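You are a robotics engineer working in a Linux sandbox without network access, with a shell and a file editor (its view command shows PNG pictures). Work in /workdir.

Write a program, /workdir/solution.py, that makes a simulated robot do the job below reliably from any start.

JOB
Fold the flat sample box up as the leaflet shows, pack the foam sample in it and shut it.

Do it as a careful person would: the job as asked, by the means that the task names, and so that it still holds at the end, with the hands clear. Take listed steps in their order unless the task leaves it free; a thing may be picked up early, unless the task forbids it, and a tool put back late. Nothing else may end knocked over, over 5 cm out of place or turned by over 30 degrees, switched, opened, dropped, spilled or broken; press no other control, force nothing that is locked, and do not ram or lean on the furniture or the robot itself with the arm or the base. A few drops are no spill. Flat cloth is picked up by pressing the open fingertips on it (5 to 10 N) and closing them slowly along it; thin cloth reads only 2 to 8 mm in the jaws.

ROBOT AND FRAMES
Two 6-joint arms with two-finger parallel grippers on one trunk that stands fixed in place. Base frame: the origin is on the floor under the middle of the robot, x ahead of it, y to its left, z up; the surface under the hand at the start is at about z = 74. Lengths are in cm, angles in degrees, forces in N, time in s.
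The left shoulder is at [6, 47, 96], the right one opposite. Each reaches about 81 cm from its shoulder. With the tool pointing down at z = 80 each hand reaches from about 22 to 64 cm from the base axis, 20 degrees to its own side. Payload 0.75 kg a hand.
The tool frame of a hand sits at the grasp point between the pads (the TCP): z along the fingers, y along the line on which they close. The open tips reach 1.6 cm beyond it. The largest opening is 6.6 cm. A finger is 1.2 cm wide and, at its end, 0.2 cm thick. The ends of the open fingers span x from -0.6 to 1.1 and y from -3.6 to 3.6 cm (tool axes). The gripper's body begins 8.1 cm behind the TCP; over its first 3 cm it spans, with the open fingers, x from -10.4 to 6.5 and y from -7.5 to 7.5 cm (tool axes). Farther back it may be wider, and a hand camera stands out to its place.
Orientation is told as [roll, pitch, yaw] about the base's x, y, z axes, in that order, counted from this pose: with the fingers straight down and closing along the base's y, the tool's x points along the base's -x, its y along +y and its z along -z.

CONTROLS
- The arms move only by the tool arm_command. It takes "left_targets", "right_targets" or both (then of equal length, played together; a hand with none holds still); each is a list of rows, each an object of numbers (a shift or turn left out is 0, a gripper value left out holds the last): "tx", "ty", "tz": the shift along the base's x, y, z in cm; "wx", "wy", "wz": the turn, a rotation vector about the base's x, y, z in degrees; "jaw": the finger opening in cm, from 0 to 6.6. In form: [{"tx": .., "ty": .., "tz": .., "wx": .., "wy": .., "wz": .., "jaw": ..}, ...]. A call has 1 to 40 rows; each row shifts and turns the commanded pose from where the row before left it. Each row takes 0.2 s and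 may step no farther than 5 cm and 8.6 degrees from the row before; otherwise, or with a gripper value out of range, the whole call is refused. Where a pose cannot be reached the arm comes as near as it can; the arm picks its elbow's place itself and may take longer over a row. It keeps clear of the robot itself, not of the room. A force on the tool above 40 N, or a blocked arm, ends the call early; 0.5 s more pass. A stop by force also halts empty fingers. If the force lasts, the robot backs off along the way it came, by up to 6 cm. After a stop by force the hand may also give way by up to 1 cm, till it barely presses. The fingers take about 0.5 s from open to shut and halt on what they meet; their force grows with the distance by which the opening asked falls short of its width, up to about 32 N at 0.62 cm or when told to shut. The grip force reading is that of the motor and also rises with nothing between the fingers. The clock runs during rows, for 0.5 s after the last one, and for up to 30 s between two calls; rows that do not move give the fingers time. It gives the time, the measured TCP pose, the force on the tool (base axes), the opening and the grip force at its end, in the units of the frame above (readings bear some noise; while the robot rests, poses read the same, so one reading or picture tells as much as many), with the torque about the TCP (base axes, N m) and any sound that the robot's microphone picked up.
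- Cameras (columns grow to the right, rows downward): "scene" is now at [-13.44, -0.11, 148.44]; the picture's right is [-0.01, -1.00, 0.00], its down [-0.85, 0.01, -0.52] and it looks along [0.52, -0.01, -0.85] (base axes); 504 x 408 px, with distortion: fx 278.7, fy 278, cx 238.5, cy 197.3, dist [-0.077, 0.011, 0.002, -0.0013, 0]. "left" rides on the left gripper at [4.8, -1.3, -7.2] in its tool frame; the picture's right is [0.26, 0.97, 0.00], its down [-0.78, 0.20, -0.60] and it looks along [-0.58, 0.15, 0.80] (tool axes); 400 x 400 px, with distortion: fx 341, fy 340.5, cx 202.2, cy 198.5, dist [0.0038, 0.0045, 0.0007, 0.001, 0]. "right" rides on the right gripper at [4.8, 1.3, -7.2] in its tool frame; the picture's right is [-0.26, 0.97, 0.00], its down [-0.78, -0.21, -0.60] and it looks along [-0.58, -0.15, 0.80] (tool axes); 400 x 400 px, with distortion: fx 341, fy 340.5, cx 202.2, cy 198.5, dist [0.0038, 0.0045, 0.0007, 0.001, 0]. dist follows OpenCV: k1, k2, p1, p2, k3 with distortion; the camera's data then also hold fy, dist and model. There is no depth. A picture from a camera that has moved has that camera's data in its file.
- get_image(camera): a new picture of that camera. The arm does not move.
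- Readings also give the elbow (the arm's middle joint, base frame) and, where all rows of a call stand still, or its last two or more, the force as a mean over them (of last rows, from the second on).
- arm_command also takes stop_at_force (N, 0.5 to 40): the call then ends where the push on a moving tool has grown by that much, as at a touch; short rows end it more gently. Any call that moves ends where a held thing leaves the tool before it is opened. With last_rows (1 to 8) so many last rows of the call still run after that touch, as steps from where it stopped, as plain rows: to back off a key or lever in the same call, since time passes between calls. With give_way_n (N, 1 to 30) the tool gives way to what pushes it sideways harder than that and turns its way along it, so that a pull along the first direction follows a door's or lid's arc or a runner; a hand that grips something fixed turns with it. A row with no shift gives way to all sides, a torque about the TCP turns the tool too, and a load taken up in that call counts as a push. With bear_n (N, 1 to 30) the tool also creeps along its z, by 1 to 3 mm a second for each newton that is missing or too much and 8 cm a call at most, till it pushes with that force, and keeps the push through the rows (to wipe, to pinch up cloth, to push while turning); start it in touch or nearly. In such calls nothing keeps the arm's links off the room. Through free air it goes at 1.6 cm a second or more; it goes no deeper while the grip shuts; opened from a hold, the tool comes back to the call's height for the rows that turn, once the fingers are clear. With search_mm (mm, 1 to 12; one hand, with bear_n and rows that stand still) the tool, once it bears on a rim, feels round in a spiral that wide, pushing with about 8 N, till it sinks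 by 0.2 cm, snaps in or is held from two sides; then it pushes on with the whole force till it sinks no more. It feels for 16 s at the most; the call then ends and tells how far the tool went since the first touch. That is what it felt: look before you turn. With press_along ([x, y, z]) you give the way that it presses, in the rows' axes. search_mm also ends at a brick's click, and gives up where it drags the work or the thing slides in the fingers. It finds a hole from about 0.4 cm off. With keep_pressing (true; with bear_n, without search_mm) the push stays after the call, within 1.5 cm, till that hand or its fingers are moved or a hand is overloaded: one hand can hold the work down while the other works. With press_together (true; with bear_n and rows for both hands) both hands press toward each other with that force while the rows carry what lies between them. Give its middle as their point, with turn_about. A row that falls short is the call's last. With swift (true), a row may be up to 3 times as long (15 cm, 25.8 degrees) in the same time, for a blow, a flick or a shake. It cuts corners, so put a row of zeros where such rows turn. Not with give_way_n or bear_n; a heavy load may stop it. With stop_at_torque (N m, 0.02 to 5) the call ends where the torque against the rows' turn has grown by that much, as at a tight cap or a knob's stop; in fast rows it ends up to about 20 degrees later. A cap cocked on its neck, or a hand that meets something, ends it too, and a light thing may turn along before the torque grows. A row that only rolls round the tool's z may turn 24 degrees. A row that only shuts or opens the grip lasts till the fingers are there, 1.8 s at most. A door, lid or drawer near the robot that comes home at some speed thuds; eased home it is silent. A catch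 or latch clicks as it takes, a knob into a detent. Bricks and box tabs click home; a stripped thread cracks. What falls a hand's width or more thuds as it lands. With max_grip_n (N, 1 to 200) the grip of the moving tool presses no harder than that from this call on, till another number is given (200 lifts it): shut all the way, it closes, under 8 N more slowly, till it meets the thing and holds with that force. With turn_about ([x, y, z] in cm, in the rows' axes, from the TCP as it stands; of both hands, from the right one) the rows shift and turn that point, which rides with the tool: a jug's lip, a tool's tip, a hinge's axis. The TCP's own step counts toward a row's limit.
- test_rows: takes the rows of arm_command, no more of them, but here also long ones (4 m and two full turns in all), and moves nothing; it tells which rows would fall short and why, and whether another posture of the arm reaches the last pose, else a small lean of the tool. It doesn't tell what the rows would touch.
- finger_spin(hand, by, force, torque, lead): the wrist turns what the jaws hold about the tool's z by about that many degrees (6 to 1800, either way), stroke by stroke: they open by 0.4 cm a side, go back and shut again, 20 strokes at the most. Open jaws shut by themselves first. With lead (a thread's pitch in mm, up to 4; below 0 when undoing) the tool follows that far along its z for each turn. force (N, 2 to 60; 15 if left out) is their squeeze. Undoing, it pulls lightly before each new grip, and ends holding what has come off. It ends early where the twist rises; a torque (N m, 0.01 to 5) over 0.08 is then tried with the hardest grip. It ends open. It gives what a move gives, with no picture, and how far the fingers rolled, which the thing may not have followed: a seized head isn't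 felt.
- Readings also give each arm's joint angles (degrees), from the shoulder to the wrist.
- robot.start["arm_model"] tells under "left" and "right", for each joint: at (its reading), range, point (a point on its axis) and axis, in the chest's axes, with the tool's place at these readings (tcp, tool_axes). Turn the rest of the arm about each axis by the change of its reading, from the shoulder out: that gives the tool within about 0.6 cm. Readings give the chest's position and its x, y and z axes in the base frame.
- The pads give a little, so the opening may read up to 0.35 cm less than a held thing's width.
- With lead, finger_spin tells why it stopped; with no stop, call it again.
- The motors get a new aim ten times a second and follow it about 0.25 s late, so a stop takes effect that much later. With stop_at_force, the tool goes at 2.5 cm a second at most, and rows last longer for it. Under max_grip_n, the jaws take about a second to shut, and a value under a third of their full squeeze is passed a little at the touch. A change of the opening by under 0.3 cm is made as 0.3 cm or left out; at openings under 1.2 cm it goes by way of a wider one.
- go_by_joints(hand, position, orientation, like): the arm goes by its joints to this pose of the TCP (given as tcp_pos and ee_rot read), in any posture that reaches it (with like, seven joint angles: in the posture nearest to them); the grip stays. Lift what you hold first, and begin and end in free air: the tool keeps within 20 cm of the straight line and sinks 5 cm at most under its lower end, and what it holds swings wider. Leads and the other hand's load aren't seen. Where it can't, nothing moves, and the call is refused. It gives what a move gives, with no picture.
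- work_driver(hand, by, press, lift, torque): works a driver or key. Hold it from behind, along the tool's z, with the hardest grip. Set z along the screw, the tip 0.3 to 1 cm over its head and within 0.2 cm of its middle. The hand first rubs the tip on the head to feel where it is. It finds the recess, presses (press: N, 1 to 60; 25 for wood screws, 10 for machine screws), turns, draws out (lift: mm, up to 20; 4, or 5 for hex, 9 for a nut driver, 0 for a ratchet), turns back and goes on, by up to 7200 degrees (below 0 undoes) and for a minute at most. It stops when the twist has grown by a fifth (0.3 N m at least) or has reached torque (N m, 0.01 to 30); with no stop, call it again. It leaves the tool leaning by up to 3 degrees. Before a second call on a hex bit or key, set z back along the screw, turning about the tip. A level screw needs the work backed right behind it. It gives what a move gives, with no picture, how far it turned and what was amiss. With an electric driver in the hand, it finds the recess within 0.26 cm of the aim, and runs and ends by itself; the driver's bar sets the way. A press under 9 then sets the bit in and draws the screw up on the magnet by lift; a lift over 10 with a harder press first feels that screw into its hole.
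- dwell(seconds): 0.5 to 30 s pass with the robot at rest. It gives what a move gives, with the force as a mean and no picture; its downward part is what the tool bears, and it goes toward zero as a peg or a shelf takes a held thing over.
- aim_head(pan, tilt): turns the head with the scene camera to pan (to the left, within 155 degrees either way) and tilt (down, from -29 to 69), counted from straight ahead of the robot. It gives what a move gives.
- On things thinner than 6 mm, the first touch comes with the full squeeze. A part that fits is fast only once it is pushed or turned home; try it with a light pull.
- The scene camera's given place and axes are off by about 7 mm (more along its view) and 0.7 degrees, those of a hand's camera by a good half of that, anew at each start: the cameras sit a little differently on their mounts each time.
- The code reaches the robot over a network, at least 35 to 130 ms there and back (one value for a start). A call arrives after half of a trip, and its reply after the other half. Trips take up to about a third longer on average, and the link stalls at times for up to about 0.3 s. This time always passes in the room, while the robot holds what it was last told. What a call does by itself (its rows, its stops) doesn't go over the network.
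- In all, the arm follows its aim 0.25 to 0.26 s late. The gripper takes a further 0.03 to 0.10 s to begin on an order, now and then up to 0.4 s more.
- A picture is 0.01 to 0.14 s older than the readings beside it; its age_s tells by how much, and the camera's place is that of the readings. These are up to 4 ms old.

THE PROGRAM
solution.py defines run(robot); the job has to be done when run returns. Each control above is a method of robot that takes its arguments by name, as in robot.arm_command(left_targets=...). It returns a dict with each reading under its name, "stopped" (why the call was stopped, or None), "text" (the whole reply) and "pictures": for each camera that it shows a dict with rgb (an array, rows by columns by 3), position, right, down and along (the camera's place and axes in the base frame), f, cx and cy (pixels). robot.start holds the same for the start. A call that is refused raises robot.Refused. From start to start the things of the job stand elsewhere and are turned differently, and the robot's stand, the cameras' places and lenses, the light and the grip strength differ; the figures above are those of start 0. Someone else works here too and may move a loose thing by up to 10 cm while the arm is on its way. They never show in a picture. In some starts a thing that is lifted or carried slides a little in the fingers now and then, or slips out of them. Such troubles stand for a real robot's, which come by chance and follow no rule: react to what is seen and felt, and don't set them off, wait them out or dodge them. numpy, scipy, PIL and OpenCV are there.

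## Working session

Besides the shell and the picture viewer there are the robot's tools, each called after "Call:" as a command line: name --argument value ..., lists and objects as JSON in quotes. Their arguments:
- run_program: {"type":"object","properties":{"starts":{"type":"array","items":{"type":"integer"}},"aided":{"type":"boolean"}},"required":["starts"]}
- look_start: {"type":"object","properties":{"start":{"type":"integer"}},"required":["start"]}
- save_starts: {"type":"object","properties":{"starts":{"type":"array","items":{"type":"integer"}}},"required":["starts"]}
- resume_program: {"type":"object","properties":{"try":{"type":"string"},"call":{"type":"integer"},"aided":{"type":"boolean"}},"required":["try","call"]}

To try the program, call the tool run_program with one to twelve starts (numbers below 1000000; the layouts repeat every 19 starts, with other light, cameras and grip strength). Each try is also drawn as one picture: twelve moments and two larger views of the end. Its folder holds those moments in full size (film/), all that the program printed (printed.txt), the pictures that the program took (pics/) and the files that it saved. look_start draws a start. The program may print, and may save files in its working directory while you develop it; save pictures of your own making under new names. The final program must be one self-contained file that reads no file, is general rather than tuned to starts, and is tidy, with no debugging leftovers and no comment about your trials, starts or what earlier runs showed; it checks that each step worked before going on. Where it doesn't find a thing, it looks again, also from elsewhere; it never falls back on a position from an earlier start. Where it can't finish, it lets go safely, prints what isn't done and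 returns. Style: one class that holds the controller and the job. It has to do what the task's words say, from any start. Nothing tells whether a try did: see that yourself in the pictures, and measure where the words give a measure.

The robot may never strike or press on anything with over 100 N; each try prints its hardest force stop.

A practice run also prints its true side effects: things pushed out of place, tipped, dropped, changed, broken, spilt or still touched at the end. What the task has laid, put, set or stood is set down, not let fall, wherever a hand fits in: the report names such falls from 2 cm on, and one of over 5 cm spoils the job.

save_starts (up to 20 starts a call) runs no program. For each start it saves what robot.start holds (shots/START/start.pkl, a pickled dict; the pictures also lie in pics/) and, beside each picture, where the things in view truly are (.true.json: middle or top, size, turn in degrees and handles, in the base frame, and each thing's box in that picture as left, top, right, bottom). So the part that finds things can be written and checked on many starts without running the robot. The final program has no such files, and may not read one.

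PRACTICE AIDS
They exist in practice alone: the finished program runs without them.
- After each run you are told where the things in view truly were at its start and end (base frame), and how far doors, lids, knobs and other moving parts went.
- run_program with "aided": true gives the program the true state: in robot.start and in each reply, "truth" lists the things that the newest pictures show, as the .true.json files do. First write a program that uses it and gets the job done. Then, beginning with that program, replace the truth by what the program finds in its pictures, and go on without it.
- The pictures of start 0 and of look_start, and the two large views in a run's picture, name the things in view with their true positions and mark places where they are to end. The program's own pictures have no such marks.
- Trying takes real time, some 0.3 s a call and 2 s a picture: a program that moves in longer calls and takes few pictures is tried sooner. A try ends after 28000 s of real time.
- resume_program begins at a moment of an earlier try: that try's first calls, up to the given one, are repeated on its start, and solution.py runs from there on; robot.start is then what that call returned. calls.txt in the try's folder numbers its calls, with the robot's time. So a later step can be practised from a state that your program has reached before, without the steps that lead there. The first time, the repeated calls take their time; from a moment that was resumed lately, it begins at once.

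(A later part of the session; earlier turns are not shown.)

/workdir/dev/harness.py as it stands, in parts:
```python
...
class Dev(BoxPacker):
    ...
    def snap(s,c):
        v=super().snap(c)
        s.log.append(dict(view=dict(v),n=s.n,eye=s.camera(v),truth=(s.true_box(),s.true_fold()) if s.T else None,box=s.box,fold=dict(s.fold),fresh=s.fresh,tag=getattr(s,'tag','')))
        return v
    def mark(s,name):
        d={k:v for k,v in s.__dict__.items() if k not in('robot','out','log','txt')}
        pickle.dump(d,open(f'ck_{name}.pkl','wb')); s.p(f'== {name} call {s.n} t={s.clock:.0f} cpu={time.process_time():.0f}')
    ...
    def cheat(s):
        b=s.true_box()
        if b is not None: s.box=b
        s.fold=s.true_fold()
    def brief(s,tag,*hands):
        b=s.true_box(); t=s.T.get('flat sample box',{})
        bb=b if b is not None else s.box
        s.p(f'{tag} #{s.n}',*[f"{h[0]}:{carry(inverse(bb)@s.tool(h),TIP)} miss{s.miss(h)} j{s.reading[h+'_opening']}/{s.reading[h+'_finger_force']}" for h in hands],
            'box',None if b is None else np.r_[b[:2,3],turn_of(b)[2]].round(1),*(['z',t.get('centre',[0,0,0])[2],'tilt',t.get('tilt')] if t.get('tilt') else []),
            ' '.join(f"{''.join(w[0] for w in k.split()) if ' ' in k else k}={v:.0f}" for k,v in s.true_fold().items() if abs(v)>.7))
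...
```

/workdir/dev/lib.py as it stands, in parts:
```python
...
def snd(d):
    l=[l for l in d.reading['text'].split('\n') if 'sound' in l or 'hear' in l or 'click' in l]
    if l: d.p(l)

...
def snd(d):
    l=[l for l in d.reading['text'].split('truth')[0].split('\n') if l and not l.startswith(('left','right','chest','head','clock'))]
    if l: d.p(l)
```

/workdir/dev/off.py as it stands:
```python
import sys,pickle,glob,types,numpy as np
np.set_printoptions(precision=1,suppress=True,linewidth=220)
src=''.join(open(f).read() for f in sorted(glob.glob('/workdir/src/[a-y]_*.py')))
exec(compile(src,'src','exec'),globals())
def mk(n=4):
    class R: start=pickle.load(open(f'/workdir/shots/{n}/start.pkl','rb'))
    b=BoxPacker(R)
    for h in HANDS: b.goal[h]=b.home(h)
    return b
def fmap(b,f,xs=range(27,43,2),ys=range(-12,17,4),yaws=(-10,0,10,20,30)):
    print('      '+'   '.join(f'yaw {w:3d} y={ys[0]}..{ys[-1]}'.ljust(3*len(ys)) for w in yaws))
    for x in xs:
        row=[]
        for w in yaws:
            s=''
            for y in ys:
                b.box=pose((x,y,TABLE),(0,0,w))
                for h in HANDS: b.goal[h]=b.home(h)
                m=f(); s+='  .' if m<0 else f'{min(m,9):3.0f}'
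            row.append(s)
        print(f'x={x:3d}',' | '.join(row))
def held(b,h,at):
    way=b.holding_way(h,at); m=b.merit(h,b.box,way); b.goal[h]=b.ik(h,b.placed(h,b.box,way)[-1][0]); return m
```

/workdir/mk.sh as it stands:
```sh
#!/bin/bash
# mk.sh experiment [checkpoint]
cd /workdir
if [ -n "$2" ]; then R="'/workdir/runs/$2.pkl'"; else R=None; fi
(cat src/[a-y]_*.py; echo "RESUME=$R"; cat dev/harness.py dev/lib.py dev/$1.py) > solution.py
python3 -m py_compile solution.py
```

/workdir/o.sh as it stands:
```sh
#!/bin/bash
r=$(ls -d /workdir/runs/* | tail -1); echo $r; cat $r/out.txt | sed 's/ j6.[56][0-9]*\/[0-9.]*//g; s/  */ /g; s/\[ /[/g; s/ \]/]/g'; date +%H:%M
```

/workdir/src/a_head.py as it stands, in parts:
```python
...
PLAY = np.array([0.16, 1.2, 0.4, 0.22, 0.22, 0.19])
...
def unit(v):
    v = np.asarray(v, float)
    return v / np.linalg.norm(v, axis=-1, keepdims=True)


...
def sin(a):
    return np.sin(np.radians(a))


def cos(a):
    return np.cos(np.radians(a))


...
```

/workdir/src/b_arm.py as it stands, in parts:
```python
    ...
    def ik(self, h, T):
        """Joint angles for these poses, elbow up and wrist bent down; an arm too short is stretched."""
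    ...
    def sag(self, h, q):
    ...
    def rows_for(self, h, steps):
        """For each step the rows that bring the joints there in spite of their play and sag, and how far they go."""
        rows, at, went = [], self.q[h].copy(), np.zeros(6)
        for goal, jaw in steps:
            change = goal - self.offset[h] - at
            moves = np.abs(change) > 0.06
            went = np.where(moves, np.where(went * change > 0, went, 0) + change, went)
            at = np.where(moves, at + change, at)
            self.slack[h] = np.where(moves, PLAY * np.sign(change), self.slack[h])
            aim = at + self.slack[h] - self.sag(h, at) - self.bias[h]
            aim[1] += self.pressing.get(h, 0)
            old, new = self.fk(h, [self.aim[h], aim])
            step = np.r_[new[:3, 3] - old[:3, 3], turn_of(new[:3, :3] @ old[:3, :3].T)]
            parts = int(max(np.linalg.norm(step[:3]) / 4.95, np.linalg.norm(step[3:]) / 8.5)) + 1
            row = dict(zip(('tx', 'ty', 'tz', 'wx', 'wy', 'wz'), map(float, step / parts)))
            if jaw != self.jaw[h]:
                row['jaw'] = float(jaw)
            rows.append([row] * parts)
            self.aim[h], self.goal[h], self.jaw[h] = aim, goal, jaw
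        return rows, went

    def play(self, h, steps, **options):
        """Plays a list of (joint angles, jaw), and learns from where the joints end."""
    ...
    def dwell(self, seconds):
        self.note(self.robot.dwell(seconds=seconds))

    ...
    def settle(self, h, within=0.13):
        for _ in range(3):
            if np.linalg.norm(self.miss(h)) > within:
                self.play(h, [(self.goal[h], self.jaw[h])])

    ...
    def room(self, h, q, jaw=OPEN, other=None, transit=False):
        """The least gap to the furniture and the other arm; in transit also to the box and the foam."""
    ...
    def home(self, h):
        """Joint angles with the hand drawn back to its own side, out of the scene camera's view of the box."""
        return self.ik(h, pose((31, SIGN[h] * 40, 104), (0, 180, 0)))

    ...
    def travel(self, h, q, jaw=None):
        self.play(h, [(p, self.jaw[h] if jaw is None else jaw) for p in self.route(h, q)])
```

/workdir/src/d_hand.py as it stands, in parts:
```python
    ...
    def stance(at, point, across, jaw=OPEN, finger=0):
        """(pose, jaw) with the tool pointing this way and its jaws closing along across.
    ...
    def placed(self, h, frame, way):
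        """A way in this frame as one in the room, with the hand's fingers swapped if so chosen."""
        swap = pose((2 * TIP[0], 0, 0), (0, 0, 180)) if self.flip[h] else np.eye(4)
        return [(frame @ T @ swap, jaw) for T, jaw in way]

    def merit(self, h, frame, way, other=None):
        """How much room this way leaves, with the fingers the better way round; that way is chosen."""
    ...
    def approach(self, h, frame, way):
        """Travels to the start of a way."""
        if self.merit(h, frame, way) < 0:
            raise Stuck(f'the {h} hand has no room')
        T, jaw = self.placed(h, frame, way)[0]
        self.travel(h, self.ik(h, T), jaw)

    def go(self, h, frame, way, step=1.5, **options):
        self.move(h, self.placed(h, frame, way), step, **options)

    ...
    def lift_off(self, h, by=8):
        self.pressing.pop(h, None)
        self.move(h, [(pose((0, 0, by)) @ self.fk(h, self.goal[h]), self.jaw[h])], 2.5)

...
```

View /workdir/start0/pics/000_scene.png

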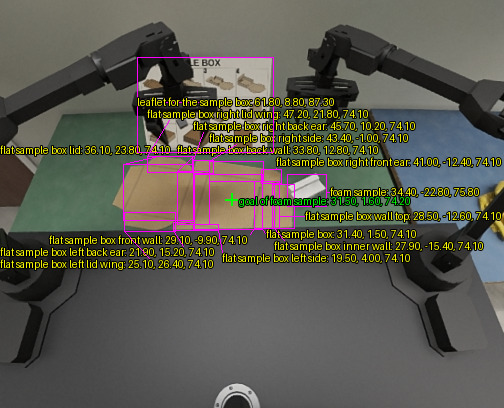

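```bash
cd /workdir && cat > /tmp/s1.py <<'E'
exec(open('/workdir/dev/off.py').read())
b=mk(4); b.__dict__.update(pickle.load(open('/workdir/runs/036_start4/ck_shut.pkl','rb')))
print(b.flip,b.box[:2,3],b.goal)
res=[]
for x in (-8,-6,-4,4,6,8):
  for lx in (-40,-25,-10,0,10,25):
    for ly in (15,30,45,55):
      for yaw in (0,30,60,90,120,150):
        pt=unit([-np.tan(np.radians(lx)),-np.tan(np.radians(ly)),-1])
        w=[b.stance((x,-8.83,z),pt,(cos(yaw),sin(yaw),0),0) for z in (8,5.6)]
        res.append((round(b.merit('left',b.box,w),2),x,lx,ly,yaw,b.flip['left']))
res.sort(reverse=True)
for ly in (15,30,45,55): print([r for r in res if r[3]==ly][:8])
print([r for r in res if r[4]==0][:12])
E
python3 /tmp/s1.py
```

```text
{'left': 1, 'right': 1} [36.3  2. ] {'left': array([47. , 40.6, 97.6, 52.6, 27.6, 91.5]), 'right': array([52.8, 43.6, 78.2, -0. , 58.2, 53.5])}
[(np.float64(1.29), -6, -40, 15, 60, 0), (np.float64(0.86), -8, -25, 15, 90, 1), (np.float64(0.8), -8, -25, 15, 60, 1), (np.float64(0.79), -6, -40, 15, 90, 0), (np.float64(0.54), -8, -40, 15, 60, 0), (np.float64(0.33), -6, -25, 15, 60, 1), (np.float64(0.3), -8, -40, 15, 30, 0), (np.float64(0.26), -8, -10, 15, 60, 1)]
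[(np.float64(1.41), -6, -40, 30, 60, 0), (np.float64(1.11), -8, -25, 30, 60, 0), (np.float64(0.86), -8, -25, 30, 90, 1), (np.float64(0.8), -8, -10, 30, 60, 1), (np.float64(0.79), -6, -40, 30, 90, 0), (np.float64(0.41), -8, -25, 30, 30, 0), (np.float64(0.3), -4, -40, 30, 60, 0), (np.float64(0.29), -8, -40, 30, 60, 0)]
[(np.float64(1.54), -6, -40, 45, 60, 0), (np.float64(1.32), -6, -25, 45, 60, 0), (np.float64(1.03), -8, 0, 45, 60, 1), (np.float64(0.9), -8, -10, 45, 60, 0), (np.float64(0.86), -8, -25, 45, 90, 1), (np.float64(0.79), -6, -40, 45, 90, 0), (np.float64(0.46), -8, 10, 45, 60, 1), (np.float64(0.46), -8, -25, 45, 60, 0)]
[(np.float64(1.48), -6, -25, 55, 60, 0), (np.float64(1.29), -6, -10, 55, 60, 0), (np.float64(1.21), -6, -40, 55, 60, 0), (np.float64(1.01), -8, 0, 55, 60, 0), (np.float64(0.86), -8, -25, 55, 90, 1), (np.float64(0.81), -6, -40, 55, 30, 1), (np.float64(0.79), -6, -40, 55, 90, 0), (np.float64(0.76), -8, -25, 55, 30, 0)]
[(np.float64(-0.63), -8, 25, 55, 0, 1), (np.float64(-0.63), -8, 10, 55, 0, 1), (np.float64(-0.63), -8, 0, 55, 0, 1), (np.float64(-0.63), -8, -10, 55, 0, 1), (np.float64(-0.63), -8, -25, 55, 0, 1), (np.float64(-0.63), -8, -40, 55, 0, 1), (np.float64(-1.16), -8, 25, 45, 0, 1), (np.float64(-1.16), -8, 10, 45, 0, 1), (np.float64(-1.16), -8, 0, 45, 0, 1), (np.float64(-1.16), -8, -10, 45, 0, 1), (np.float64(-1.16), -8, -25, 45, 0, 1), (np.float64(-1.16), -8, -40, 45, 0, 1)]
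```

View /workdir/runs/038_start4/film.png

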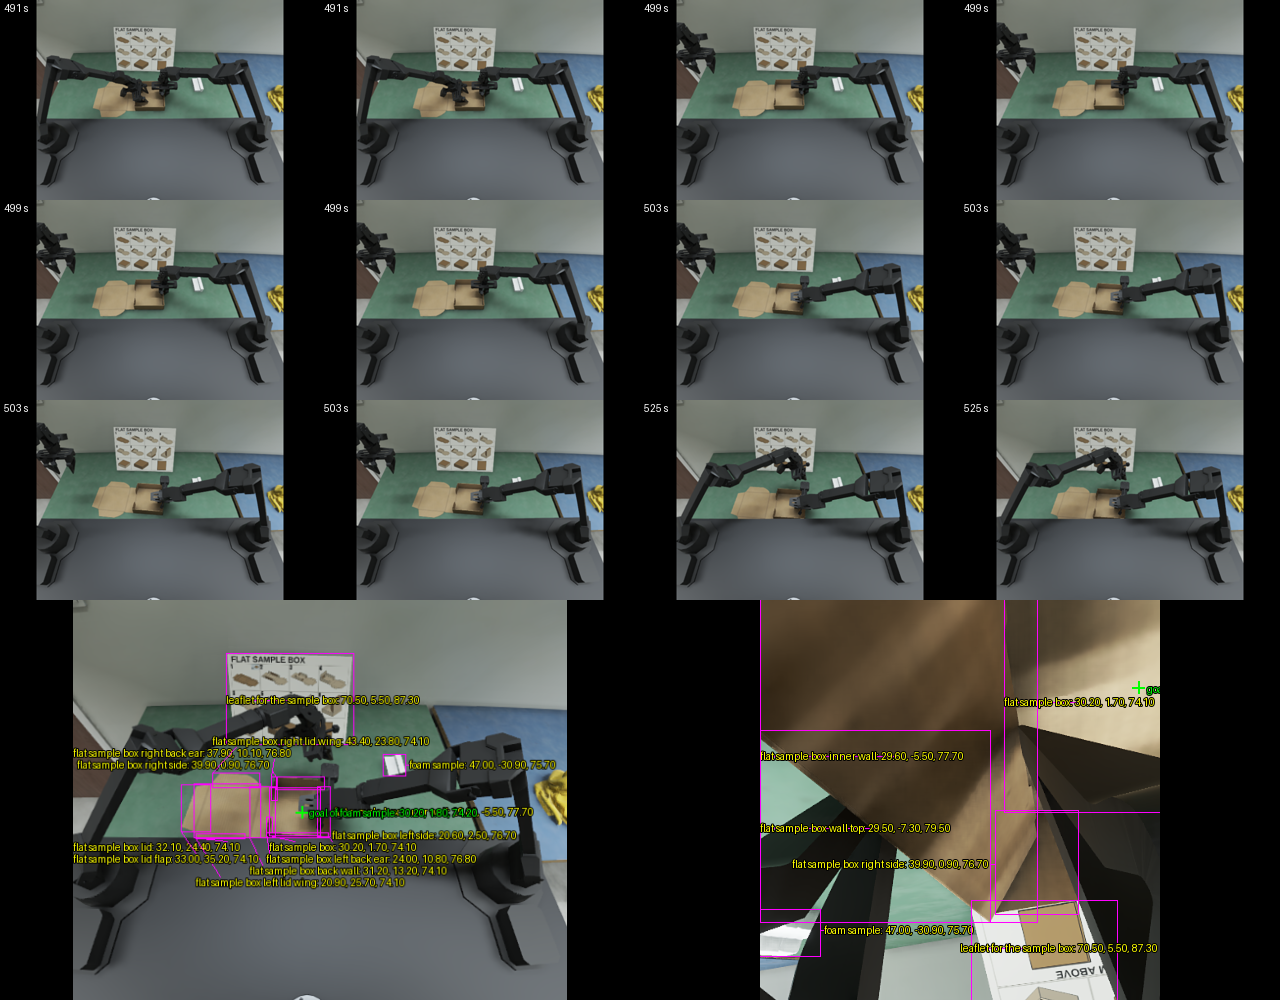

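```bash
cd /workdir && cat > dev/x10.py <<'E'
def main(d):
    h='right'; B=d.box
    def do(h,tag,w,step=.5,**k):
        d.go(h,B,w,step,**k); d.brief(tag,h); d.p(d.reading[h+'_force']); snd(d)
    d.play(h,[(d.goal[h],.8)]); d.dwell(1); d.brief('loose',h)
    d.lift_off('left'); d.travel('left',d.home('left'),0); d.snap('scene'); d.cheat(); B=d.box; d.brief('alone',h)
    g='left'; pt=unit([np.tan(np.radians(35)),-np.tan(np.radians(25)),-1]); P=lambda z:d.stance((-6.5,-8.8,z),pt,(cos(60),sin(60),0),0)
    d.p(d.merit(g,B,[P(9),P(5.6)])); d.approach(g,B,[P(9),P(5.6)]); d.go(g,B,[P(7)]); d.settle(g); d.pressing[g]=0; d.mark('press'); do(g,'touch',[P(5.9)])
    for p in (1,1.7,2.4,3.2):
        d.pressing[g]=p; do(g,f'p{p}',[P(5.9)])
    d.snap(g); d.lift_off(g); d.brief('off'); snd(d)
    d.play(h,[(d.goal[h],4)]); d.brief('open',h)
E
./mk.sh x10 036_start4/ck_shut
```

```text
(no output)
```

Call:
resume_program --try "036_start4" --call 245 --aided true

```text
start 4: the program ran to its end; ended at 510 s after 6 calls; force stops 0; side effects: sample box front is still touched; sample box inner is still touched; picture: runs/039_start4/film.png
truly, at the start (base frame, cm): flat sample box middle [36.2, 4.1, 74.1], turned 10.0 degrees; foam sample middle [36.8, -24.4, 75.7], turned 47.0 degrees; flat sample box inside top [36.2, 4.3, 74.2], turned 10.0 degrees; flat sample box inner wall middle [39.2, -12.8, 74.1], turned to -0.0 degrees (shut 90.0, open 0.0); flat sample box left front ear middle [26.2, -9.5, 74.1], turned to -0.0 degrees (shut 90.0, open 0.0); flat sample box wall top middle [38.7, -10.0, 74.1], turned to -0.0 degrees (shut 90.0, open 0.0); flat sample box front wall middle [38.2, -7.3, 74.1], turned to -0.0 degrees (shut 90.0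, open 0.0); flat sample box back wall middle [34.1, 15.5, 74.1], turned to -0.0 degrees (shut 90.0, open 0.0); flat sample box left back ear middle [22.2, 13.3, 74.1], turned to 0.0 degrees (shut 90.0, open 0.0); flat sample box lid middle [32.1, 26.5, 74.1], turned to 0.0 degrees (shut 90.0, open 0.0); flat sample box right back ear middle [46.1, 17.6, 74.1], turned to 0.0 degrees (shut 90.0, open 0.0); flat sample box left side middle [24.2, 2.0, 74.1], turned to 0.0 degrees (shut 90.0, open 0.0); flat sample box left lid wing middle [20.9, 24.9, 74.1], turned to 0.0 degrees (shut 90.0, open 0.0); flat sample box right side middle [48.2, 6.3, 74.1], turned to 0.0 degrees (shut 90.0, open 0.0); flat sample box right front ear middle [50.2, -5.2, 74.1], turned to -0.0 degrees (shut 90.0, open 0.0); flat sample box right lid wing middle [43.2, 28.9, 74.1], turned to 0.0 degrees (shut 90.0, open 0.0)
truly, at the end (base frame, cm): flat sample box middle [37.5, 2.7, 74.9], turned 0.0 degrees; foam sample middle [47.0, -30.9, 75.7], turned 1.0 degrees; flat sample box inside top [37.5, 2.8, 75.0], turned 0.0 degrees; flat sample box inner wall middle [37.5, -5.5, 78.2], turned to 124.7 degrees (shut 90.0, open 0.0); flat sample box front wall middle [37.5, -6.1, 77.9], turned to 90.4 degrees (shut 90.0, open 0.0); flat sample box wall top middle [37.5, -5.8, 80.6], turned to 50.7 degrees (shut 90.0, open 0.0); flat sample box left side middle [27.8, 2.8, 77.4], turned to 88.2 degrees (shut 90.0, open 0.0); flat sample box left back ear middle [30.5, 11.3, 77.1], turned to 93.0 degrees (shut 90.0, open 0.0); flat sample box right back ear middle [44.3, 11.8, 77.2], turned to 84.8 degrees (shut 90.0, open 0.0); flat sample box back wall middle [37.4, 14.3, 74.4], turned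 to 0.9 degrees (shut 90.0, open 0.0); flat sample box lid middle [37.3, 25.5, 74.2], turned to 1.1 degrees (shut 90.0, open 0.0); flat sample box left lid wing middle [26.0, 25.8, 74.2], turned to 0.3 degrees (shut 90.0, open 0.0); leaflet for the sample box middle [70.5, 5.5, 87.3], turned -93.0 degrees; flat sample box lid flap middle [37.2, 36.3, 74.1], turned to 0.1 degrees (shut 90.0, open 0.0)
truly, parts that move: flat sample box inner wall turns from 90 (shut) to 0 (open) degrees: -0 at the start, -0 to 126 on the way, 124.7 at the end; flat sample box left front ear turns from 90 (shut) to 0 (open) degrees: -0 at the start, -0 to -0 on the way, -0 at the end; flat sample box wall top turns from 90 (shut) to 0 (open) degrees: -0 at the start, -0 to 53.6 on the way, 50.7 at the end; flat sample box front wall turns from 90 (shut) to 0 (open) degrees: -0 at the start, -0 to 90.5 on the way, 90.4 at the end; flat sample box back wall turns from 90 (shut) to 0 (open) degrees: -0 at the start, -0 to 1.5 on the way, 0.9 at the end; flat sample box left back ear turns from 90 (shut) to 0 (open) degrees: 0 at the start, 0 to 93.1 on the way, 93 at the end; flat sample box lid turns from 90 (shut) to 0 (open) degrees: 0 at the start, 0 to 1.1 on the way, 1.1 at the end; flat sample box right back ear turns from 90 (shut) to 0 (open) degrees: 0 at the start, 0 to 85.2 on the way, 84.8 at the end
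EXC
```

```bash
cd /workdir && ./o.sh
```

```text
/workdir/runs/039_start4
loose #247 r:[-0.09 -8.79 2.57] miss[-0.57 0.03 -0.34] j0.68/3.6 box [36.7 2. 1.] z 74.3 tilt 1 front=90 top=51 inner=126 back=1 fs=88 ffe=88 fbe=85 ns=88 nfe=90 nbe=93
alone #250 r:[-0.13 -8.73 3.18] miss[-0.43 -0.65 -0.95] j0.84/2.2 box [36.8 2.6 -0.5] z 74.7 tilt 2 front=90 top=51 inner=125 back=1 lid=1 fs=88 ffe=88 fbe=85 ns=88 nfe=90 nbe=93
1.1364915582328097
Traceback (most recent call last):
 File "solution.py", line 802, in run
 try: main(d)
 ~~~~^^^
 File "solution.py", line 846, in main
 d.p(d.merit(g,B,[P(9),P(5.6)])); d.approach(g,B,[P(9),P(5.6)]); d.go(g,B,[P(7)]); d.settle(g); d.pressing[g]=0; d.mark('press'); do(g,'touch',[P(5.9)])
 ~~~~~~~~~~^^^^^^^^^^^^^^^^^^^
 File "solution.py", line 685, in approach
 self.travel(h, self.ik(h, T), jaw)
 ~~~~~~~~~~~^^^^^^^^^^^^^^^^^^^^^^^
 File "solution.py", line 368, in travel
 self.play(h, [(p, self.jaw[h] if jaw is None else jaw) for p in self.route(h, q)])
 ~~~~~~~~~^^^^^^^^^^^^^^^^^^^^^^^^^^^^^^^^^^^^^^^^^^^^^^^^^^^^^^^^^^^^^^^^^^^^^^^^^
 File "solution.py", line 247, in play
 raise Stuck(f'a move ended early: {trouble}')
<run_path>.Stuck: a move ended early: out of reach

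end 251 509.8
20:49
```

```bash
cd /workdir && tail -30 runs/039_start4/texts.txt | cut -c1-400
```

```text
right_finger_force: 2.2
right_joint angles: [54.1, 43.1, 0.0, 77.8, -2.2, 53.9, 51.0]
right_elbow: [20.49, -26.92, 113.79]
left joints allow a turn about the tool's z of: [190.0, -160.0]
chest position: [-0.0, -0.01, 95.99]
chest axes: [[1.0, 0.0, 0.0], [0.0, 1.0, 0.0], [0.0, 0.0, 1.0]]
head pan, tilt: [0.0, 56.0]
250 get_image taken
251 arm_command clock: 509.8
left_tcp_pos: [30.75, -4.45, 91.5]
left_ee_rot: [2.1, -39.6, -32.3]
left_force: [-2.7, 10.1, 0.6]
left_moment: [0.24, -0.03, 0.19]
left_opening: 0.0
left_finger_force: 23.0
left_joint angles: [73.3, 29.4, 0.0, 84.8, -40.8, 42.8, 66.6]
left_elbow: [11.69, 27.89, 119.19]
left hand out of reach, approached as far as the arm can: row 32 (row 32: the arm would meet the other arm; short by 2.5 cm and 3.0 degrees)
right_tcp_pos: [37.28, -4.77, 78.78]
right_ee_rot: [3.1, -5.0, 4.2]
right_force: [2.5, 3.9, -3.6]
right_moment: [-0.03, 0.03, 0.01]
right_opening: 0.84
right_finger_force: 2.6
right_joint angles: [54.2, 42.9, 0.0, 77.7, -2.2, 53.9, 51.0]
right_elbow: [20.5, -26.89, 113.89]
left joints allow a turn about the tool's z of: [0.0, -30.0]
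chest position: [-0.0, -0.01, 95.99]
chest axes: [[1.0, 0.0, 0.0], [0.0, 1.0, 0.0], [0.0, 0.0, 1.0]]
head pan, tilt: [0.0, 56.0]
```

```bash
cd /workdir && cat > dev/x10.py <<'E'
def main(d):
    h='right'; d.snap('scene'); d.cheat(); B=d.box; d.brief('now',h,'left')
    def do(h,tag,w,step=.5,**k):
        d.go(h,B,w,step,**k); d.brief(tag,h); d.p(d.reading[h+'_force']); snd(d)
    g='left'; P=lambda z,x=8:d.stance((x,-8.8,z),np.array([0,-sin(25),-cos(25)]),(1,0,0),0)
    del d.pressing[g]
    d.p(d.room(g,d.ik(g,d.placed(g,B,[P(6)])[0][0])))
    d.go(g,B,[P(7.2)]); d.settle(g); d.pressing[g]=0; do(g,'touch',[P(5.9)])
    for p in (1,1.7,2.4,3.2):
        d.pressing[g]=p; do(g,f'p{p}',[P(5.9)])
    d.snap(g); d.lift_off(g); d.brief('off'); snd(d)
    d.play(h,[(d.goal[h],4)]); d.brief('open',h)
E
./mk.sh x10 038_start4/ck_press
```

```text
(no output)
```

Call:
resume_program --try "038_start4" --call 259 --aided true

```text
start 4: the program ran to its end; ended at 528 s after 13 calls; force stops 0; side effects: sample box inner is still touched; picture: runs/040_start4/film.png
truly, at the start (base frame, cm): flat sample box middle [36.2, 4.1, 74.1], turned 10.0 degrees; foam sample middle [36.8, -24.4, 75.7], turned 47.0 degrees; flat sample box inside top [36.2, 4.3, 74.2], turned 10.0 degrees; flat sample box inner wall middle [39.2, -12.8, 74.1], turned to -0.0 degrees (shut 90.0, open 0.0); flat sample box left front ear middle [26.2, -9.5, 74.1], turned to -0.0 degrees (shut 90.0, open 0.0); flat sample box wall top middle [38.7, -10.0, 74.1], turned to -0.0 degrees (shut 90.0, open 0.0); flat sample box front wall middle [38.2, -7.3, 74.1], turned to -0.0 degrees (shut 90.0, open 0.0); flat sample box back wall middle [34.1, 15.5, 74.1], turned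 to -0.0 degrees (shut 90.0, open 0.0); flat sample box left back ear middle [22.2, 13.3, 74.1], turned to 0.0 degrees (shut 90.0, open 0.0); flat sample box lid middle [32.1, 26.5, 74.1], turned to 0.0 degrees (shut 90.0, open 0.0); flat sample box right back ear middle [46.1, 17.6, 74.1], turned to 0.0 degrees (shut 90.0, open 0.0); flat sample box left side middle [24.2, 2.0, 74.1], turned to 0.0 degrees (shut 90.0, open 0.0); flat sample box left lid wing middle [20.9, 24.9, 74.1], turned to 0.0 degrees (shut 90.0, open 0.0); flat sample box right side middle [48.2, 6.3, 74.1], turned to 0.0 degrees (shut 90.0, open 0.0); flat sample box right front ear middle [50.2, -5.2, 74.1], turned to -0.0 degrees (shut 90.0, open 0.0); flat sample box right lid wing middle [43.2, 28.9, 74.1], turned to 0.0 degrees (shut 90.0, open 0.0)
truly, at the end (base frame, cm): flat sample box middle [30.4, 1.7, 74.1], turned -6.0 degrees; foam sample middle [47.0, -30.9, 75.7], turned 1.0 degrees; flat sample box inside top [30.4, 1.8, 74.2], turned -6.0 degrees; flat sample box inner wall middle [29.6, -5.5, 77.7], turned to 104.5 degrees (shut 90.0, open 0.0); flat sample box front wall middle [29.4, -7.3, 76.7], turned to 88.1 degrees (shut 90.0, open 0.0); flat sample box wall top middle [29.5, -7.3, 79.5], turned to 39.0 degrees (shut 90.0, open 0.0); flat sample box right front ear middle [36.2, -7.8, 76.8], turned to 89.5 degrees (shut 90.0, open 0.0); flat sample box left side middle [20.8, 2.7, 76.7], turned to 88.0 degrees (shut 90.0, open 0.0); flat sample box right side middle [40.1, 0.6, 76.7], turned to 88.0 degrees (shut 90.0, open 0.0); flat sample box left back ear middle [24.5, 11.0, 76.8], turned to 93.0 degrees (shut 90.0, open 0.0); flat sample box right back ear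 middle [38.3, 9.8, 76.8], turned to 84.8 degrees (shut 90.0, open 0.0); flat sample box back wall middle [31.7, 13.2, 74.1], turned to 0.1 degrees (shut 90.0, open 0.0); flat sample box lid middle [32.9, 24.3, 74.1], turned to -0.1 degrees (shut 90.0, open 0.0); flat sample box left lid wing middle [21.7, 25.9, 74.1], turned to 0.2 degrees (shut 90.0, open 0.0); flat sample box right lid wing middle [44.2, 23.5, 74.1], turned to 1.0 degrees (shut 90.0, open 0.0); leaflet for the sample box middle [70.5, 5.5, 87.3], turned -93.0 degrees
truly, parts that move: flat sample box inner wall turns from 90 (shut) to 0 (open) degrees: -0 at the start, -0 to 125.9 on the way, 104.5 at the end; flat sample box left front ear turns from 90 (shut) to 0 (open) degrees: -0 at the start, -0 to -0 on the way, -0 at the end; flat sample box wall top turns from 90 (shut) to 0 (open) degrees: -0 at the start, -0 to 54.4 on the way, 39 at the end; flat sample box front wall turns from 90 (shut) to 0 (open) degrees: -0 at the start, -0 to 90.5 on the way, 88.1 at the end; flat sample box back wall turns from 90 (shut) to 0 (open) degrees: -0 at the start, -2 to 2 on the way, 0.1 at the end; flat sample box left back ear turns from 90 (shut) to 0 (open) degrees: 0 at the start, 0 to 93.1 on the way, 93 at the end; flat sample box lid turns from 90 (shut) to 0 (open) degrees: 0 at the start, -0.8 to 1.5 on the way, -0.1 at the end; flat sample box right back ear turns from 90 (shut) to 0 (open) degrees: 0 at the start, 0 to 85.2 on the way, 84.8 at the end
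```

```bash
cd /workdir && ./o.sh
```

```text
/workdir/runs/040_start4
now #260 r:[-0.1 -8.81 2.35] miss[0.15 0.16 -0.15] j0.76/2.1 l:[10.24 -8.85 7.18] miss[-0.18 0.26 -0.38] j0.0/25.4 box [29.9 2.3 -6.7] z 74.3 tilt 1 front=90 top=52 inner=124 fs=88 ffe=88 fbe=85 ns=88 nfe=90 nbe=93
-0.5482475292694486
touch #265 l:[8.03 -8.92 6.11] miss[-0.01 0.13 -0.21] j0.0/25.5 box [30. 2.4 -7.] z 74.4 tilt 1 front=90 top=52 inner=124 fs=88 ffe=88 fbe=85 ns=88 nfe=90 nbe=93
[-0.2, 0.7, 3.5]
p1 #266 l:[8.21 -8.92 5.7] miss[-0.07 0.11 0.2] j0.0/26.1 box [29.9 2.4 -7.3] z 74.6 tilt 3 front=90 top=53 inner=124 fs=88 ffe=88 fbe=85 fw=1 ns=88 nfe=90 nbe=93
[2.0, -2.6, 7.5]
p1.7 #267 l:[8.11 -8.82 5.7] miss[0.01 0.01 0.2] j0.0/25.6 box [29.9 2.4 -7.3] z 74.5 tilt 2 front=90 top=53 inner=124 fs=88 ffe=88 fbe=85 fw=1 ns=88 nfe=90 nbe=93
[1.1, -1.0, 0.0]
p2.4 #268 l:[8.1 -8.87 5.67] miss[0.03 0.05 0.23] j0.0/25.5 box [29.9 2.4 -7.3] z 74.6 tilt 3 front=90 top=53 inner=124 fs=88 ffe=88 fbe=85 fw=1 ns=88 nfe=90 nbe=93
[-0.4, 0.8, 4.1]
p3.2 #269 l:[8.11 -8.85 5.69] miss[0.03 0.04 0.21] j0.0/25.8 box [29.9 2.4 -7.3] z 74.6 tilt 3 front=90 top=53 inner=124 fs=88 ffe=88 fbe=85 fw=1 ns=88 nfe=90 nbe=93
[2.4, -1.3, 7.5]
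off #271 box [30. 2.4 -7.1] z 74.3 tilt 1 front=90 top=53 inner=124 fs=88 ffe=90 fbe=85 fw=1 ns=88 nfe=90 nbe=93
open #272 r:[0.1 -7.88 2.16] miss[-0.07 -0.12 0.04] j3.95/0.0 box [29.9 1.7 -7.] front=88 top=39 inner=104 fs=88 ffe=90 fbe=85 fw=1 ns=88 nfe=90 nbe=93
end 272 528.3
20:54
```

```bash
cd /workdir && python3 - <<'E'
s=open('src/b_arm.py').read()
s=s.replace("""            aim = at + self.slack[h] - self.sag(h, at) - self.bias[h]
""","""            if self.pressing.get(h):
                self.slack[h][1] = PLAY[1]
            aim = at + self.slack[h] - self.sag(h, at) - self.bias[h]
""")
open('src/b_arm.py','w').write(s)
E
sed -i 's/(1,1.7,2.4,3.2)/(.3,.8,1.4,2,2.8,3.6)/; s/P(5.9)/P(5.7)/g' dev/x10.py; ./mk.sh x10 038_start4/ck_press
```

```text
(no output)
```

Call:
resume_program --try "038_start4" --call 259 --aided true

```text
start 4: the program ran to its end; ended at 530 s after 15 calls; force stops 0; side effects: sample box inner is still touched; picture: runs/041_start4/film.png
truly, at the start (base frame, cm): flat sample box middle [36.2, 4.1, 74.1], turned 10.0 degrees; foam sample middle [36.8, -24.4, 75.7], turned 47.0 degrees; flat sample box inside top [36.2, 4.3, 74.2], turned 10.0 degrees; flat sample box inner wall middle [39.2, -12.8, 74.1], turned to -0.0 degrees (shut 90.0, open 0.0); flat sample box left front ear middle [26.2, -9.5, 74.1], turned to -0.0 degrees (shut 90.0, open 0.0); flat sample box wall top middle [38.7, -10.0, 74.1], turned to -0.0 degrees (shut 90.0, open 0.0); flat sample box front wall middle [38.2, -7.3, 74.1], turned to -0.0 degrees (shut 90.0, open 0.0); flat sample box back wall middle [34.1, 15.5, 74.1], turned to -0.0 degrees (shut 90.0, open 0.0); flat sample box left back ear middle [22.2, 13.3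, 74.1], turned to 0.0 degrees (shut 90.0, open 0.0); flat sample box lid middle [32.1, 26.5, 74.1], turned to 0.0 degrees (shut 90.0, open 0.0); flat sample box right back ear middle [46.1, 17.6, 74.1], turned to 0.0 degrees (shut 90.0, open 0.0); flat sample box left side middle [24.2, 2.0, 74.1], turned to 0.0 degrees (shut 90.0, open 0.0); flat sample box left lid wing middle [20.9, 24.9, 74.1], turned to 0.0 degrees (shut 90.0, open 0.0); flat sample box right side middle [48.2, 6.3, 74.1], turned to 0.0 degrees (shut 90.0, open 0.0); flat sample box right front ear middle [50.2, -5.2, 74.1], turned to -0.0 degrees (shut 90.0, open 0.0); flat sample box right lid wing middle [43.2, 28.9, 74.1], turned to 0.0 degrees (shut 90.0, open 0.0)
truly, at the end (base frame, cm): flat sample box middle [30.5, 2.0, 74.1], turned -7.0 degrees; foam sample middle [47.0, -30.9, 75.7], turned 1.0 degrees; flat sample box inside top [30.5, 2.1, 74.2], turned -7.0 degrees; flat sample box inner wall middle [29.7, -5.2, 77.5], turned to 96.5 degrees (shut 90.0, open 0.0); flat sample box front wall middle [29.5, -7.0, 76.7], turned to 87.9 degrees (shut 90.0, open 0.0); flat sample box wall top middle [29.5, -6.9, 79.5], turned to 49.8 degrees (shut 90.0, open 0.0); flat sample box right front ear middle [36.2, -7.4, 76.8], turned to 89.5 degrees (shut 90.0, open 0.0); flat sample box left side middle [20.9, 3.1, 76.7], turned to 88.4 degrees (shut 90.0, open 0.0); flat sample box right side middle [40.1, 0.9, 76.7], turned to 88.4 degrees (shut 90.0, open 0.0); flat sample box left back ear middle [24.6, 11.3, 76.7], turned to 93.0 degrees (shut 90.0, open 0.0); flat sample box right back ear middle [38.4, 10.1, 76.7], turned to 84.8 degrees (shut 90.0, open 0.0); flat sample box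 back wall middle [31.8, 13.5, 74.1], turned to -0.0 degrees (shut 90.0, open 0.0); flat sample box lid middle [33.1, 24.6, 74.1], turned to 0.0 degrees (shut 90.0, open 0.0); flat sample box left lid wing middle [21.9, 26.3, 74.1], turned to 0.2 degrees (shut 90.0, open 0.0); flat sample box right lid wing middle [44.4, 23.7, 74.1], turned to 0.9 degrees (shut 90.0, open 0.0); leaflet for the sample box middle [70.5, 5.5, 87.3], turned -93.0 degrees
truly, parts that move: flat sample box inner wall turns from 90 (shut) to 0 (open) degrees: -0 at the start, -0 to 124.6 on the way, 96.5 at the end; flat sample box left front ear turns from 90 (shut) to 0 (open) degrees: -0 at the start, -0 to -0 on the way, -0 at the end; flat sample box wall top turns from 90 (shut) to 0 (open) degrees: -0 at the start, -0 to 68.3 on the way, 49.8 at the end; flat sample box front wall turns from 90 (shut) to 0 (open) degrees: -0 at the start, -0 to 90.4 on the way, 87.9 at the end; flat sample box back wall turns from 90 (shut) to 0 (open) degrees: -0 at the start, -1.7 to 0.6 on the way, -0 at the end; flat sample box left back ear turns from 90 (shut) to 0 (open) degrees: 0 at the start, 0 to 93 on the way, 93 at the end; flat sample box lid turns from 90 (shut) to 0 (open) degrees: 0 at the start, -0.6 to 0.7 on the way, 0 at the end; flat sample box right back ear turns from 90 (shut) to 0 (open) degrees: 0 at the start, 0 to 84.9 on the way, 84.8 at the end
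```

```bash
cd /workdir && ./o.sh
```

```text
/workdir/runs/041_start4
now #260 r:[-0.1 -8.81 2.35] miss[0.15 0.16 -0.15] j0.76/2.1 l:[10.24 -8.85 7.18] miss[-0.18 0.26 -0.38] j0.0/25.4 box [29.9 2.3 -6.7] z 74.3 tilt 1 front=90 top=52 inner=124 fs=88 ffe=88 fbe=85 ns=88 nfe=90 nbe=93
-0.5482475292694486
touch #265 l:[8.28 -9.09 6.47] miss[-0.27 0.34 -0.77] j0.0/26.1 box [30. 2.3 -6.8] z 74.4 tilt 1 front=90 top=52 inner=124 fs=88 ffe=88 fbe=85 ns=88 nfe=90 nbe=93
[0.6, 0.1, 4.0]
p0.3 #266 l:[8.4 -9.06 6.14] miss[-0.29 0.3 -0.44] j0.0/25.5 box [29.9 2.4 -7.] z 74.4 tilt 1 front=90 top=52 inner=124 fs=88 ffe=88 fbe=85 ns=88 nfe=90 nbe=93
[-2.9, 3.4, 4.2]
p0.8 #267 l:[8.26 -8.99 5.76] miss[-0.14 0.13 -0.06] j0.0/25.6 box [29.9 2.5 -7.] z 74.6 tilt 3 front=90 top=52 inner=125 fs=88 ffe=88 fbe=85 fw=1 ns=88 nfe=90 nbe=93
[-4.8, 6.2, 4.4]
p1.4 #268 l:[8.25 -8.98 5.71] miss[-0.13 0.12 -0.01] j0.0/25.9 box [29.9 2.5 -7.] z 74.6 tilt 3 front=90 top=52 inner=124 fs=88 ffe=88 fbe=85 fw=1 ns=88 nfe=90 nbe=93
[-4.0, 6.7, 7.1]
p2 #269 l:[8.29 -9.03 5.74] miss[-0.16 0.17 -0.04] j0.0/25.6 box [29.9 2.5 -7.] z 74.6 tilt 3 front=90 top=53 inner=124 fs=88 ffe=88 fbe=85 fw=1 ns=88 nfe=90 nbe=93
[-7.4, 12.1, 11.9]
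p2.8 #270 l:[8.32 -9.04 5.71] miss[-0.19 0.21 -0.01] j0.0/25.7 box [29.9 2.5 -7.1] z 74.7 tilt 3 front=90 top=56 inner=122 back=-1 fs=88 ffe=88 fbe=85 fw=1 ns=88 nfe=90 nbe=93
[-7.6, 9.0, 16.4]
p3.6 #271 l:[8.25 -9.08 5.64] miss[-0.11 0.24 0.06] j0.0/26.2 box [30. 2.5 -7.6] z 74.7 tilt 3 front=90 top=66 inner=113 back=-2 fs=88 ffe=88 fbe=85 fw=1 ns=88 nfe=90 nbe=93
[-2.4, 4.3, 19.6]
off #273 box [30. 2.4 -7.4] front=90 top=68 inner=109 fs=89 ffe=90 fbe=85 fw=1 ns=89 nfe=90 nbe=93
open #274 r:[0.17 -8.15 2.14] miss[-0.14 -0.18 0.06] j3.95/0.1 box [29.9 2. -7.3] front=88 top=50 inner=97 fs=88 ffe=90 fbe=85 fw=1 ns=88 nfe=90 nbe=93
end 274 530.1
20:56
```

```bash
cd /workdir && sed -i 's/(.3,.8,1.4,2,2.8,3.6)/(1.4,2.8,3.6,4.2,4.8,5.4,6)/' dev/x10.py; ./mk.sh x10 038_start4/ck_press
```

```text
(no output)
```

Call:
resume_program --try "038_start4" --call 259 --aided true

```text
start 4: the program ran to its end; ended at 531 s after 16 calls; force stops 0; side effects: sample box inner is still touched; picture: runs/042_start4/film.png
truly, at the start (base frame, cm): flat sample box middle [36.2, 4.1, 74.1], turned 10.0 degrees; foam sample middle [36.8, -24.4, 75.7], turned 47.0 degrees; flat sample box inside top [36.2, 4.3, 74.2], turned 10.0 degrees; flat sample box inner wall middle [39.2, -12.8, 74.1], turned to -0.0 degrees (shut 90.0, open 0.0); flat sample box left front ear middle [26.2, -9.5, 74.1], turned to -0.0 degrees (shut 90.0, open 0.0); flat sample box wall top middle [38.7, -10.0, 74.1], turned to -0.0 degrees (shut 90.0, open 0.0); flat sample box front wall middle [38.2, -7.3, 74.1], turned to -0.0 degrees (shut 90.0, open 0.0); flat sample box back wall middle [34.1, 15.5, 74.1], turned to -0.0 degrees (shut 90.0, open 0.0); flat sample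 box left back ear middle [22.2, 13.3, 74.1], turned to 0.0 degrees (shut 90.0, open 0.0); flat sample box lid middle [32.1, 26.5, 74.1], turned to 0.0 degrees (shut 90.0, open 0.0); flat sample box right back ear middle [46.1, 17.6, 74.1], turned to 0.0 degrees (shut 90.0, open 0.0); flat sample box left side middle [24.2, 2.0, 74.1], turned to 0.0 degrees (shut 90.0, open 0.0); flat sample box left lid wing middle [20.9, 24.9, 74.1], turned to 0.0 degrees (shut 90.0, open 0.0); flat sample box right side middle [48.2, 6.3, 74.1], turned to 0.0 degrees (shut 90.0, open 0.0); flat sample box right front ear middle [50.2, -5.2, 74.1], turned to -0.0 degrees (shut 90.0, open 0.0); flat sample box right lid wing middle [43.2, 28.9, 74.1], turned to 0.0 degrees (shut 90.0, open 0.0)
truly, at the end (base frame, cm): flat sample box middle [30.5, 2.0, 74.1], turned -6.0 degrees; foam sample middle [47.0, -30.9, 75.7], turned 1.0 degrees; flat sample box inside top [30.5, 2.2, 74.2], turned -6.0 degrees; flat sample box inner wall middle [29.7, -5.2, 77.5], turned to 96.5 degrees (shut 90.0, open 0.0); flat sample box front wall middle [29.5, -7.0, 76.7], turned to 88.0 degrees (shut 90.0, open 0.0); flat sample box wall top middle [29.5, -6.9, 79.5], turned to 51.2 degrees (shut 90.0, open 0.0); flat sample box right front ear middle [36.2, -7.4, 76.8], turned to 89.5 degrees (shut 90.0, open 0.0); flat sample box left side middle [20.9, 3.1, 76.7], turned to 88.4 degrees (shut 90.0, open 0.0); flat sample box right side middle [40.1, 1.0, 76.7], turned to 88.4 degrees (shut 90.0, open 0.0); flat sample box left back ear middle [24.6, 11.3, 76.8], turned to 93.0 degrees (shut 90.0, open 0.0); flat sample box right back ear middle [38.3, 10.2, 76.8], turned to 84.8 degrees (shut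 90.0, open 0.0); flat sample box back wall middle [31.8, 13.5, 74.1], turned to -0.0 degrees (shut 90.0, open 0.0); flat sample box lid middle [33.0, 24.7, 74.1], turned to 0.0 degrees (shut 90.0, open 0.0); flat sample box left lid wing middle [21.8, 26.3, 74.1], turned to 0.2 degrees (shut 90.0, open 0.0); flat sample box right lid wing middle [44.3, 23.8, 74.1], turned to 0.9 degrees (shut 90.0, open 0.0); leaflet for the sample box middle [70.5, 5.5, 87.3], turned -93.0 degrees
truly, parts that move: flat sample box inner wall turns from 90 (shut) to 0 (open) degrees: -0 at the start, -0 to 124.3 on the way, 96.5 at the end; flat sample box left front ear turns from 90 (shut) to 0 (open) degrees: -0 at the start, -0 to -0 on the way, -0 at the end; flat sample box wall top turns from 90 (shut) to 0 (open) degrees: -0 at the start, -0 to 74.3 on the way, 51.2 at the end; flat sample box front wall turns from 90 (shut) to 0 (open) degrees: -0 at the start, -0 to 90.4 on the way, 88 at the end; flat sample box back wall turns from 90 (shut) to 0 (open) degrees: -0 at the start, -2.9 to 0.6 on the way, -0 at the end; flat sample box left back ear turns from 90 (shut) to 0 (open) degrees: 0 at the start, 0 to 93 on the way, 93 at the end; flat sample box lid turns from 90 (shut) to 0 (open) degrees: 0 at the start, -1.4 to 0.7 on the way, 0 at the end; flat sample box right back ear turns from 90 (shut) to 0 (open) degrees: 0 at the start, 0 to 84.9 on the way, 84.8 at the end
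```

```bash
cd /workdir && ./o.sh
```

```text
/workdir/runs/042_start4
now #260 r:[-0.1 -8.81 2.35] miss[0.15 0.16 -0.15] j0.76/2.1 l:[10.24 -8.85 7.18] miss[-0.18 0.26 -0.38] j0.0/25.4 box [29.9 2.3 -6.7] z 74.3 tilt 1 front=90 top=52 inner=124 fs=88 ffe=88 fbe=85 ns=88 nfe=90 nbe=93
-0.5482475292694486
touch #265 l:[8.03 -9.15 6.38] miss[-0.01 0.37 -0.68] j0.0/25.6 box [30. 2.3 -6.8] z 74.4 tilt 1 front=90 top=52 inner=124 fs=88 ffe=88 fbe=85 ns=88 nfe=90 nbe=93
[1.3, -0.4, 3.7]
p1.4 #266 l:[8.1 -9.17 5.83] miss[0.07 0.33 -0.13] j0.0/25.4 box [29.9 2.4 -7.2] z 74.6 tilt 3 front=90 top=53 inner=124 fs=88 ffe=88 fbe=85 fw=1 ns=88 nfe=90 nbe=93
[-0.6, 0.5, 9.7]
p2.8 #267 l:[8.08 -9.1 5.76] miss[0.08 0.27 -0.06] j0.0/25.5 box [29.9 2.4 -7.3] z 74.5 tilt 2 front=90 top=58 inner=120 fs=88 ffe=88 fbe=85 fw=1 ns=88 nfe=90 nbe=93
[-3.6, 3.5, 17.0]
p3.6 #268 l:[8. -9.05 5.56] miss[0.16 0.22 0.14] j0.0/25.6 box [29.9 2.5 -7.5] z 74.4 tilt 2 front=90 top=74 inner=104 fs=89 ffe=88 fbe=85 fw=1 ns=89 nfe=90 nbe=93
[-9.6, 11.1, 21.2]
p4.2 #269 l:[7.96 -9.06 5.55] miss[0.2 0.24 0.15] j0.0/25.5 box [30. 2.5 -7.6] z 74.3 tilt 1 front=90 top=74 inner=104 back=-1 fs=89 ffe=88 fbe=85 fw=1 ns=89 nfe=90 nbe=93
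[-9.8, 14.2, 24.3]
p4.8 #270 l:[7.94 -9.17 5.56] miss[0.21 0.29 0.14] j0.0/25.6 box [30. 2.5 -7.6] z 74.3 tilt 1 front=90 top=74 inner=104 back=-2 fs=89 ffe=88 fbe=85 fw=1 ns=89 nfe=90 nbe=93
[-11.5, 13.2, 27.4]
p5.4 #271 l:[7.92 -9.26 5.54] miss[0.26 0.39 0.16] j0.0/25.4 box [30. 2.5 -7.9] z 74.5 tilt 2 front=90 top=74 inner=104 back=-3 lid=-1 fs=89 ffe=88 fbe=85 fw=1 ns=89 nfe=90 nbe=93
[-6.6, 8.1, 30.8]
p6 #272 l:[7.89 -9.28 5.55] miss[0.28 0.41 0.15] j0.0/26.0 box [30. 2.5 -7.9] z 74.5 tilt 3 front=90 top=74 inner=104 back=-3 lid=-1 fs=89 ffe=88 fbe=85 fw=1 ns=89 nfe=90 nbe=93
[-10.2, 12.6, 32.0]
off #274 box [30. 2.4 -7.3] front=90 top=68 inner=110 fs=89 ffe=90 fbe=85 fw=1 ns=89 nfe=90 nbe=93
open #275 r:[0.08 -8.26 2.11] miss[-0.03 -0.1 0.09] j3.95/0.0 box [29.9 2.1 -7.2] front=88 top=51 inner=96 fs=88 ffe=90 fbe=85 fw=1 ns=88 nfe=90 nbe=93
end 275 531.1
20:57
```

```bash
cd /workdir && cat > dev/x10.py <<'E'
def main(d):
    h='right'; d.snap('scene'); d.cheat(); B=d.box; d.brief('now',h,'left')
    def do(h,tag,w,step=.5,**k):
        d.go(h,B,w,step,**k); d.brief(tag,h); d.p(d.reading[h+'_force']); snd(d)
    g='left'; P=lambda z,x=8:d.stance((x,-8.7,z),np.array([0,-sin(25),-cos(25)]),(1,0,0),0)
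    del d.pressing[g]
    d.play(h,[(d.goal[h],0)],max_grip_n=5); d.dwell(1); d.brief('pinch',h)
    d.go(g,B,[P(7.2)]); d.settle(g); d.pressing[g]=0; do(g,'touch',[P(5.7)])
    for p in (1.4,2.8,3.6,4.4):
        d.pressing[g]=p; do(g,f'p{p}',[P(5.7)])
    for n in (10,20,200):
        d.play(h,[(d.goal[h],0)]*3,max_grip_n=n); d.brief(f'pinch {n}',h); snd(d)
    d.snap(g); d.lift_off(g); d.brief('off'); snd(d)
    d.play(h,[(d.goal[h],4)]); d.brief('open',h)
E
./mk.sh x10 038_start4/ck_press
```

```text
(no output)
```

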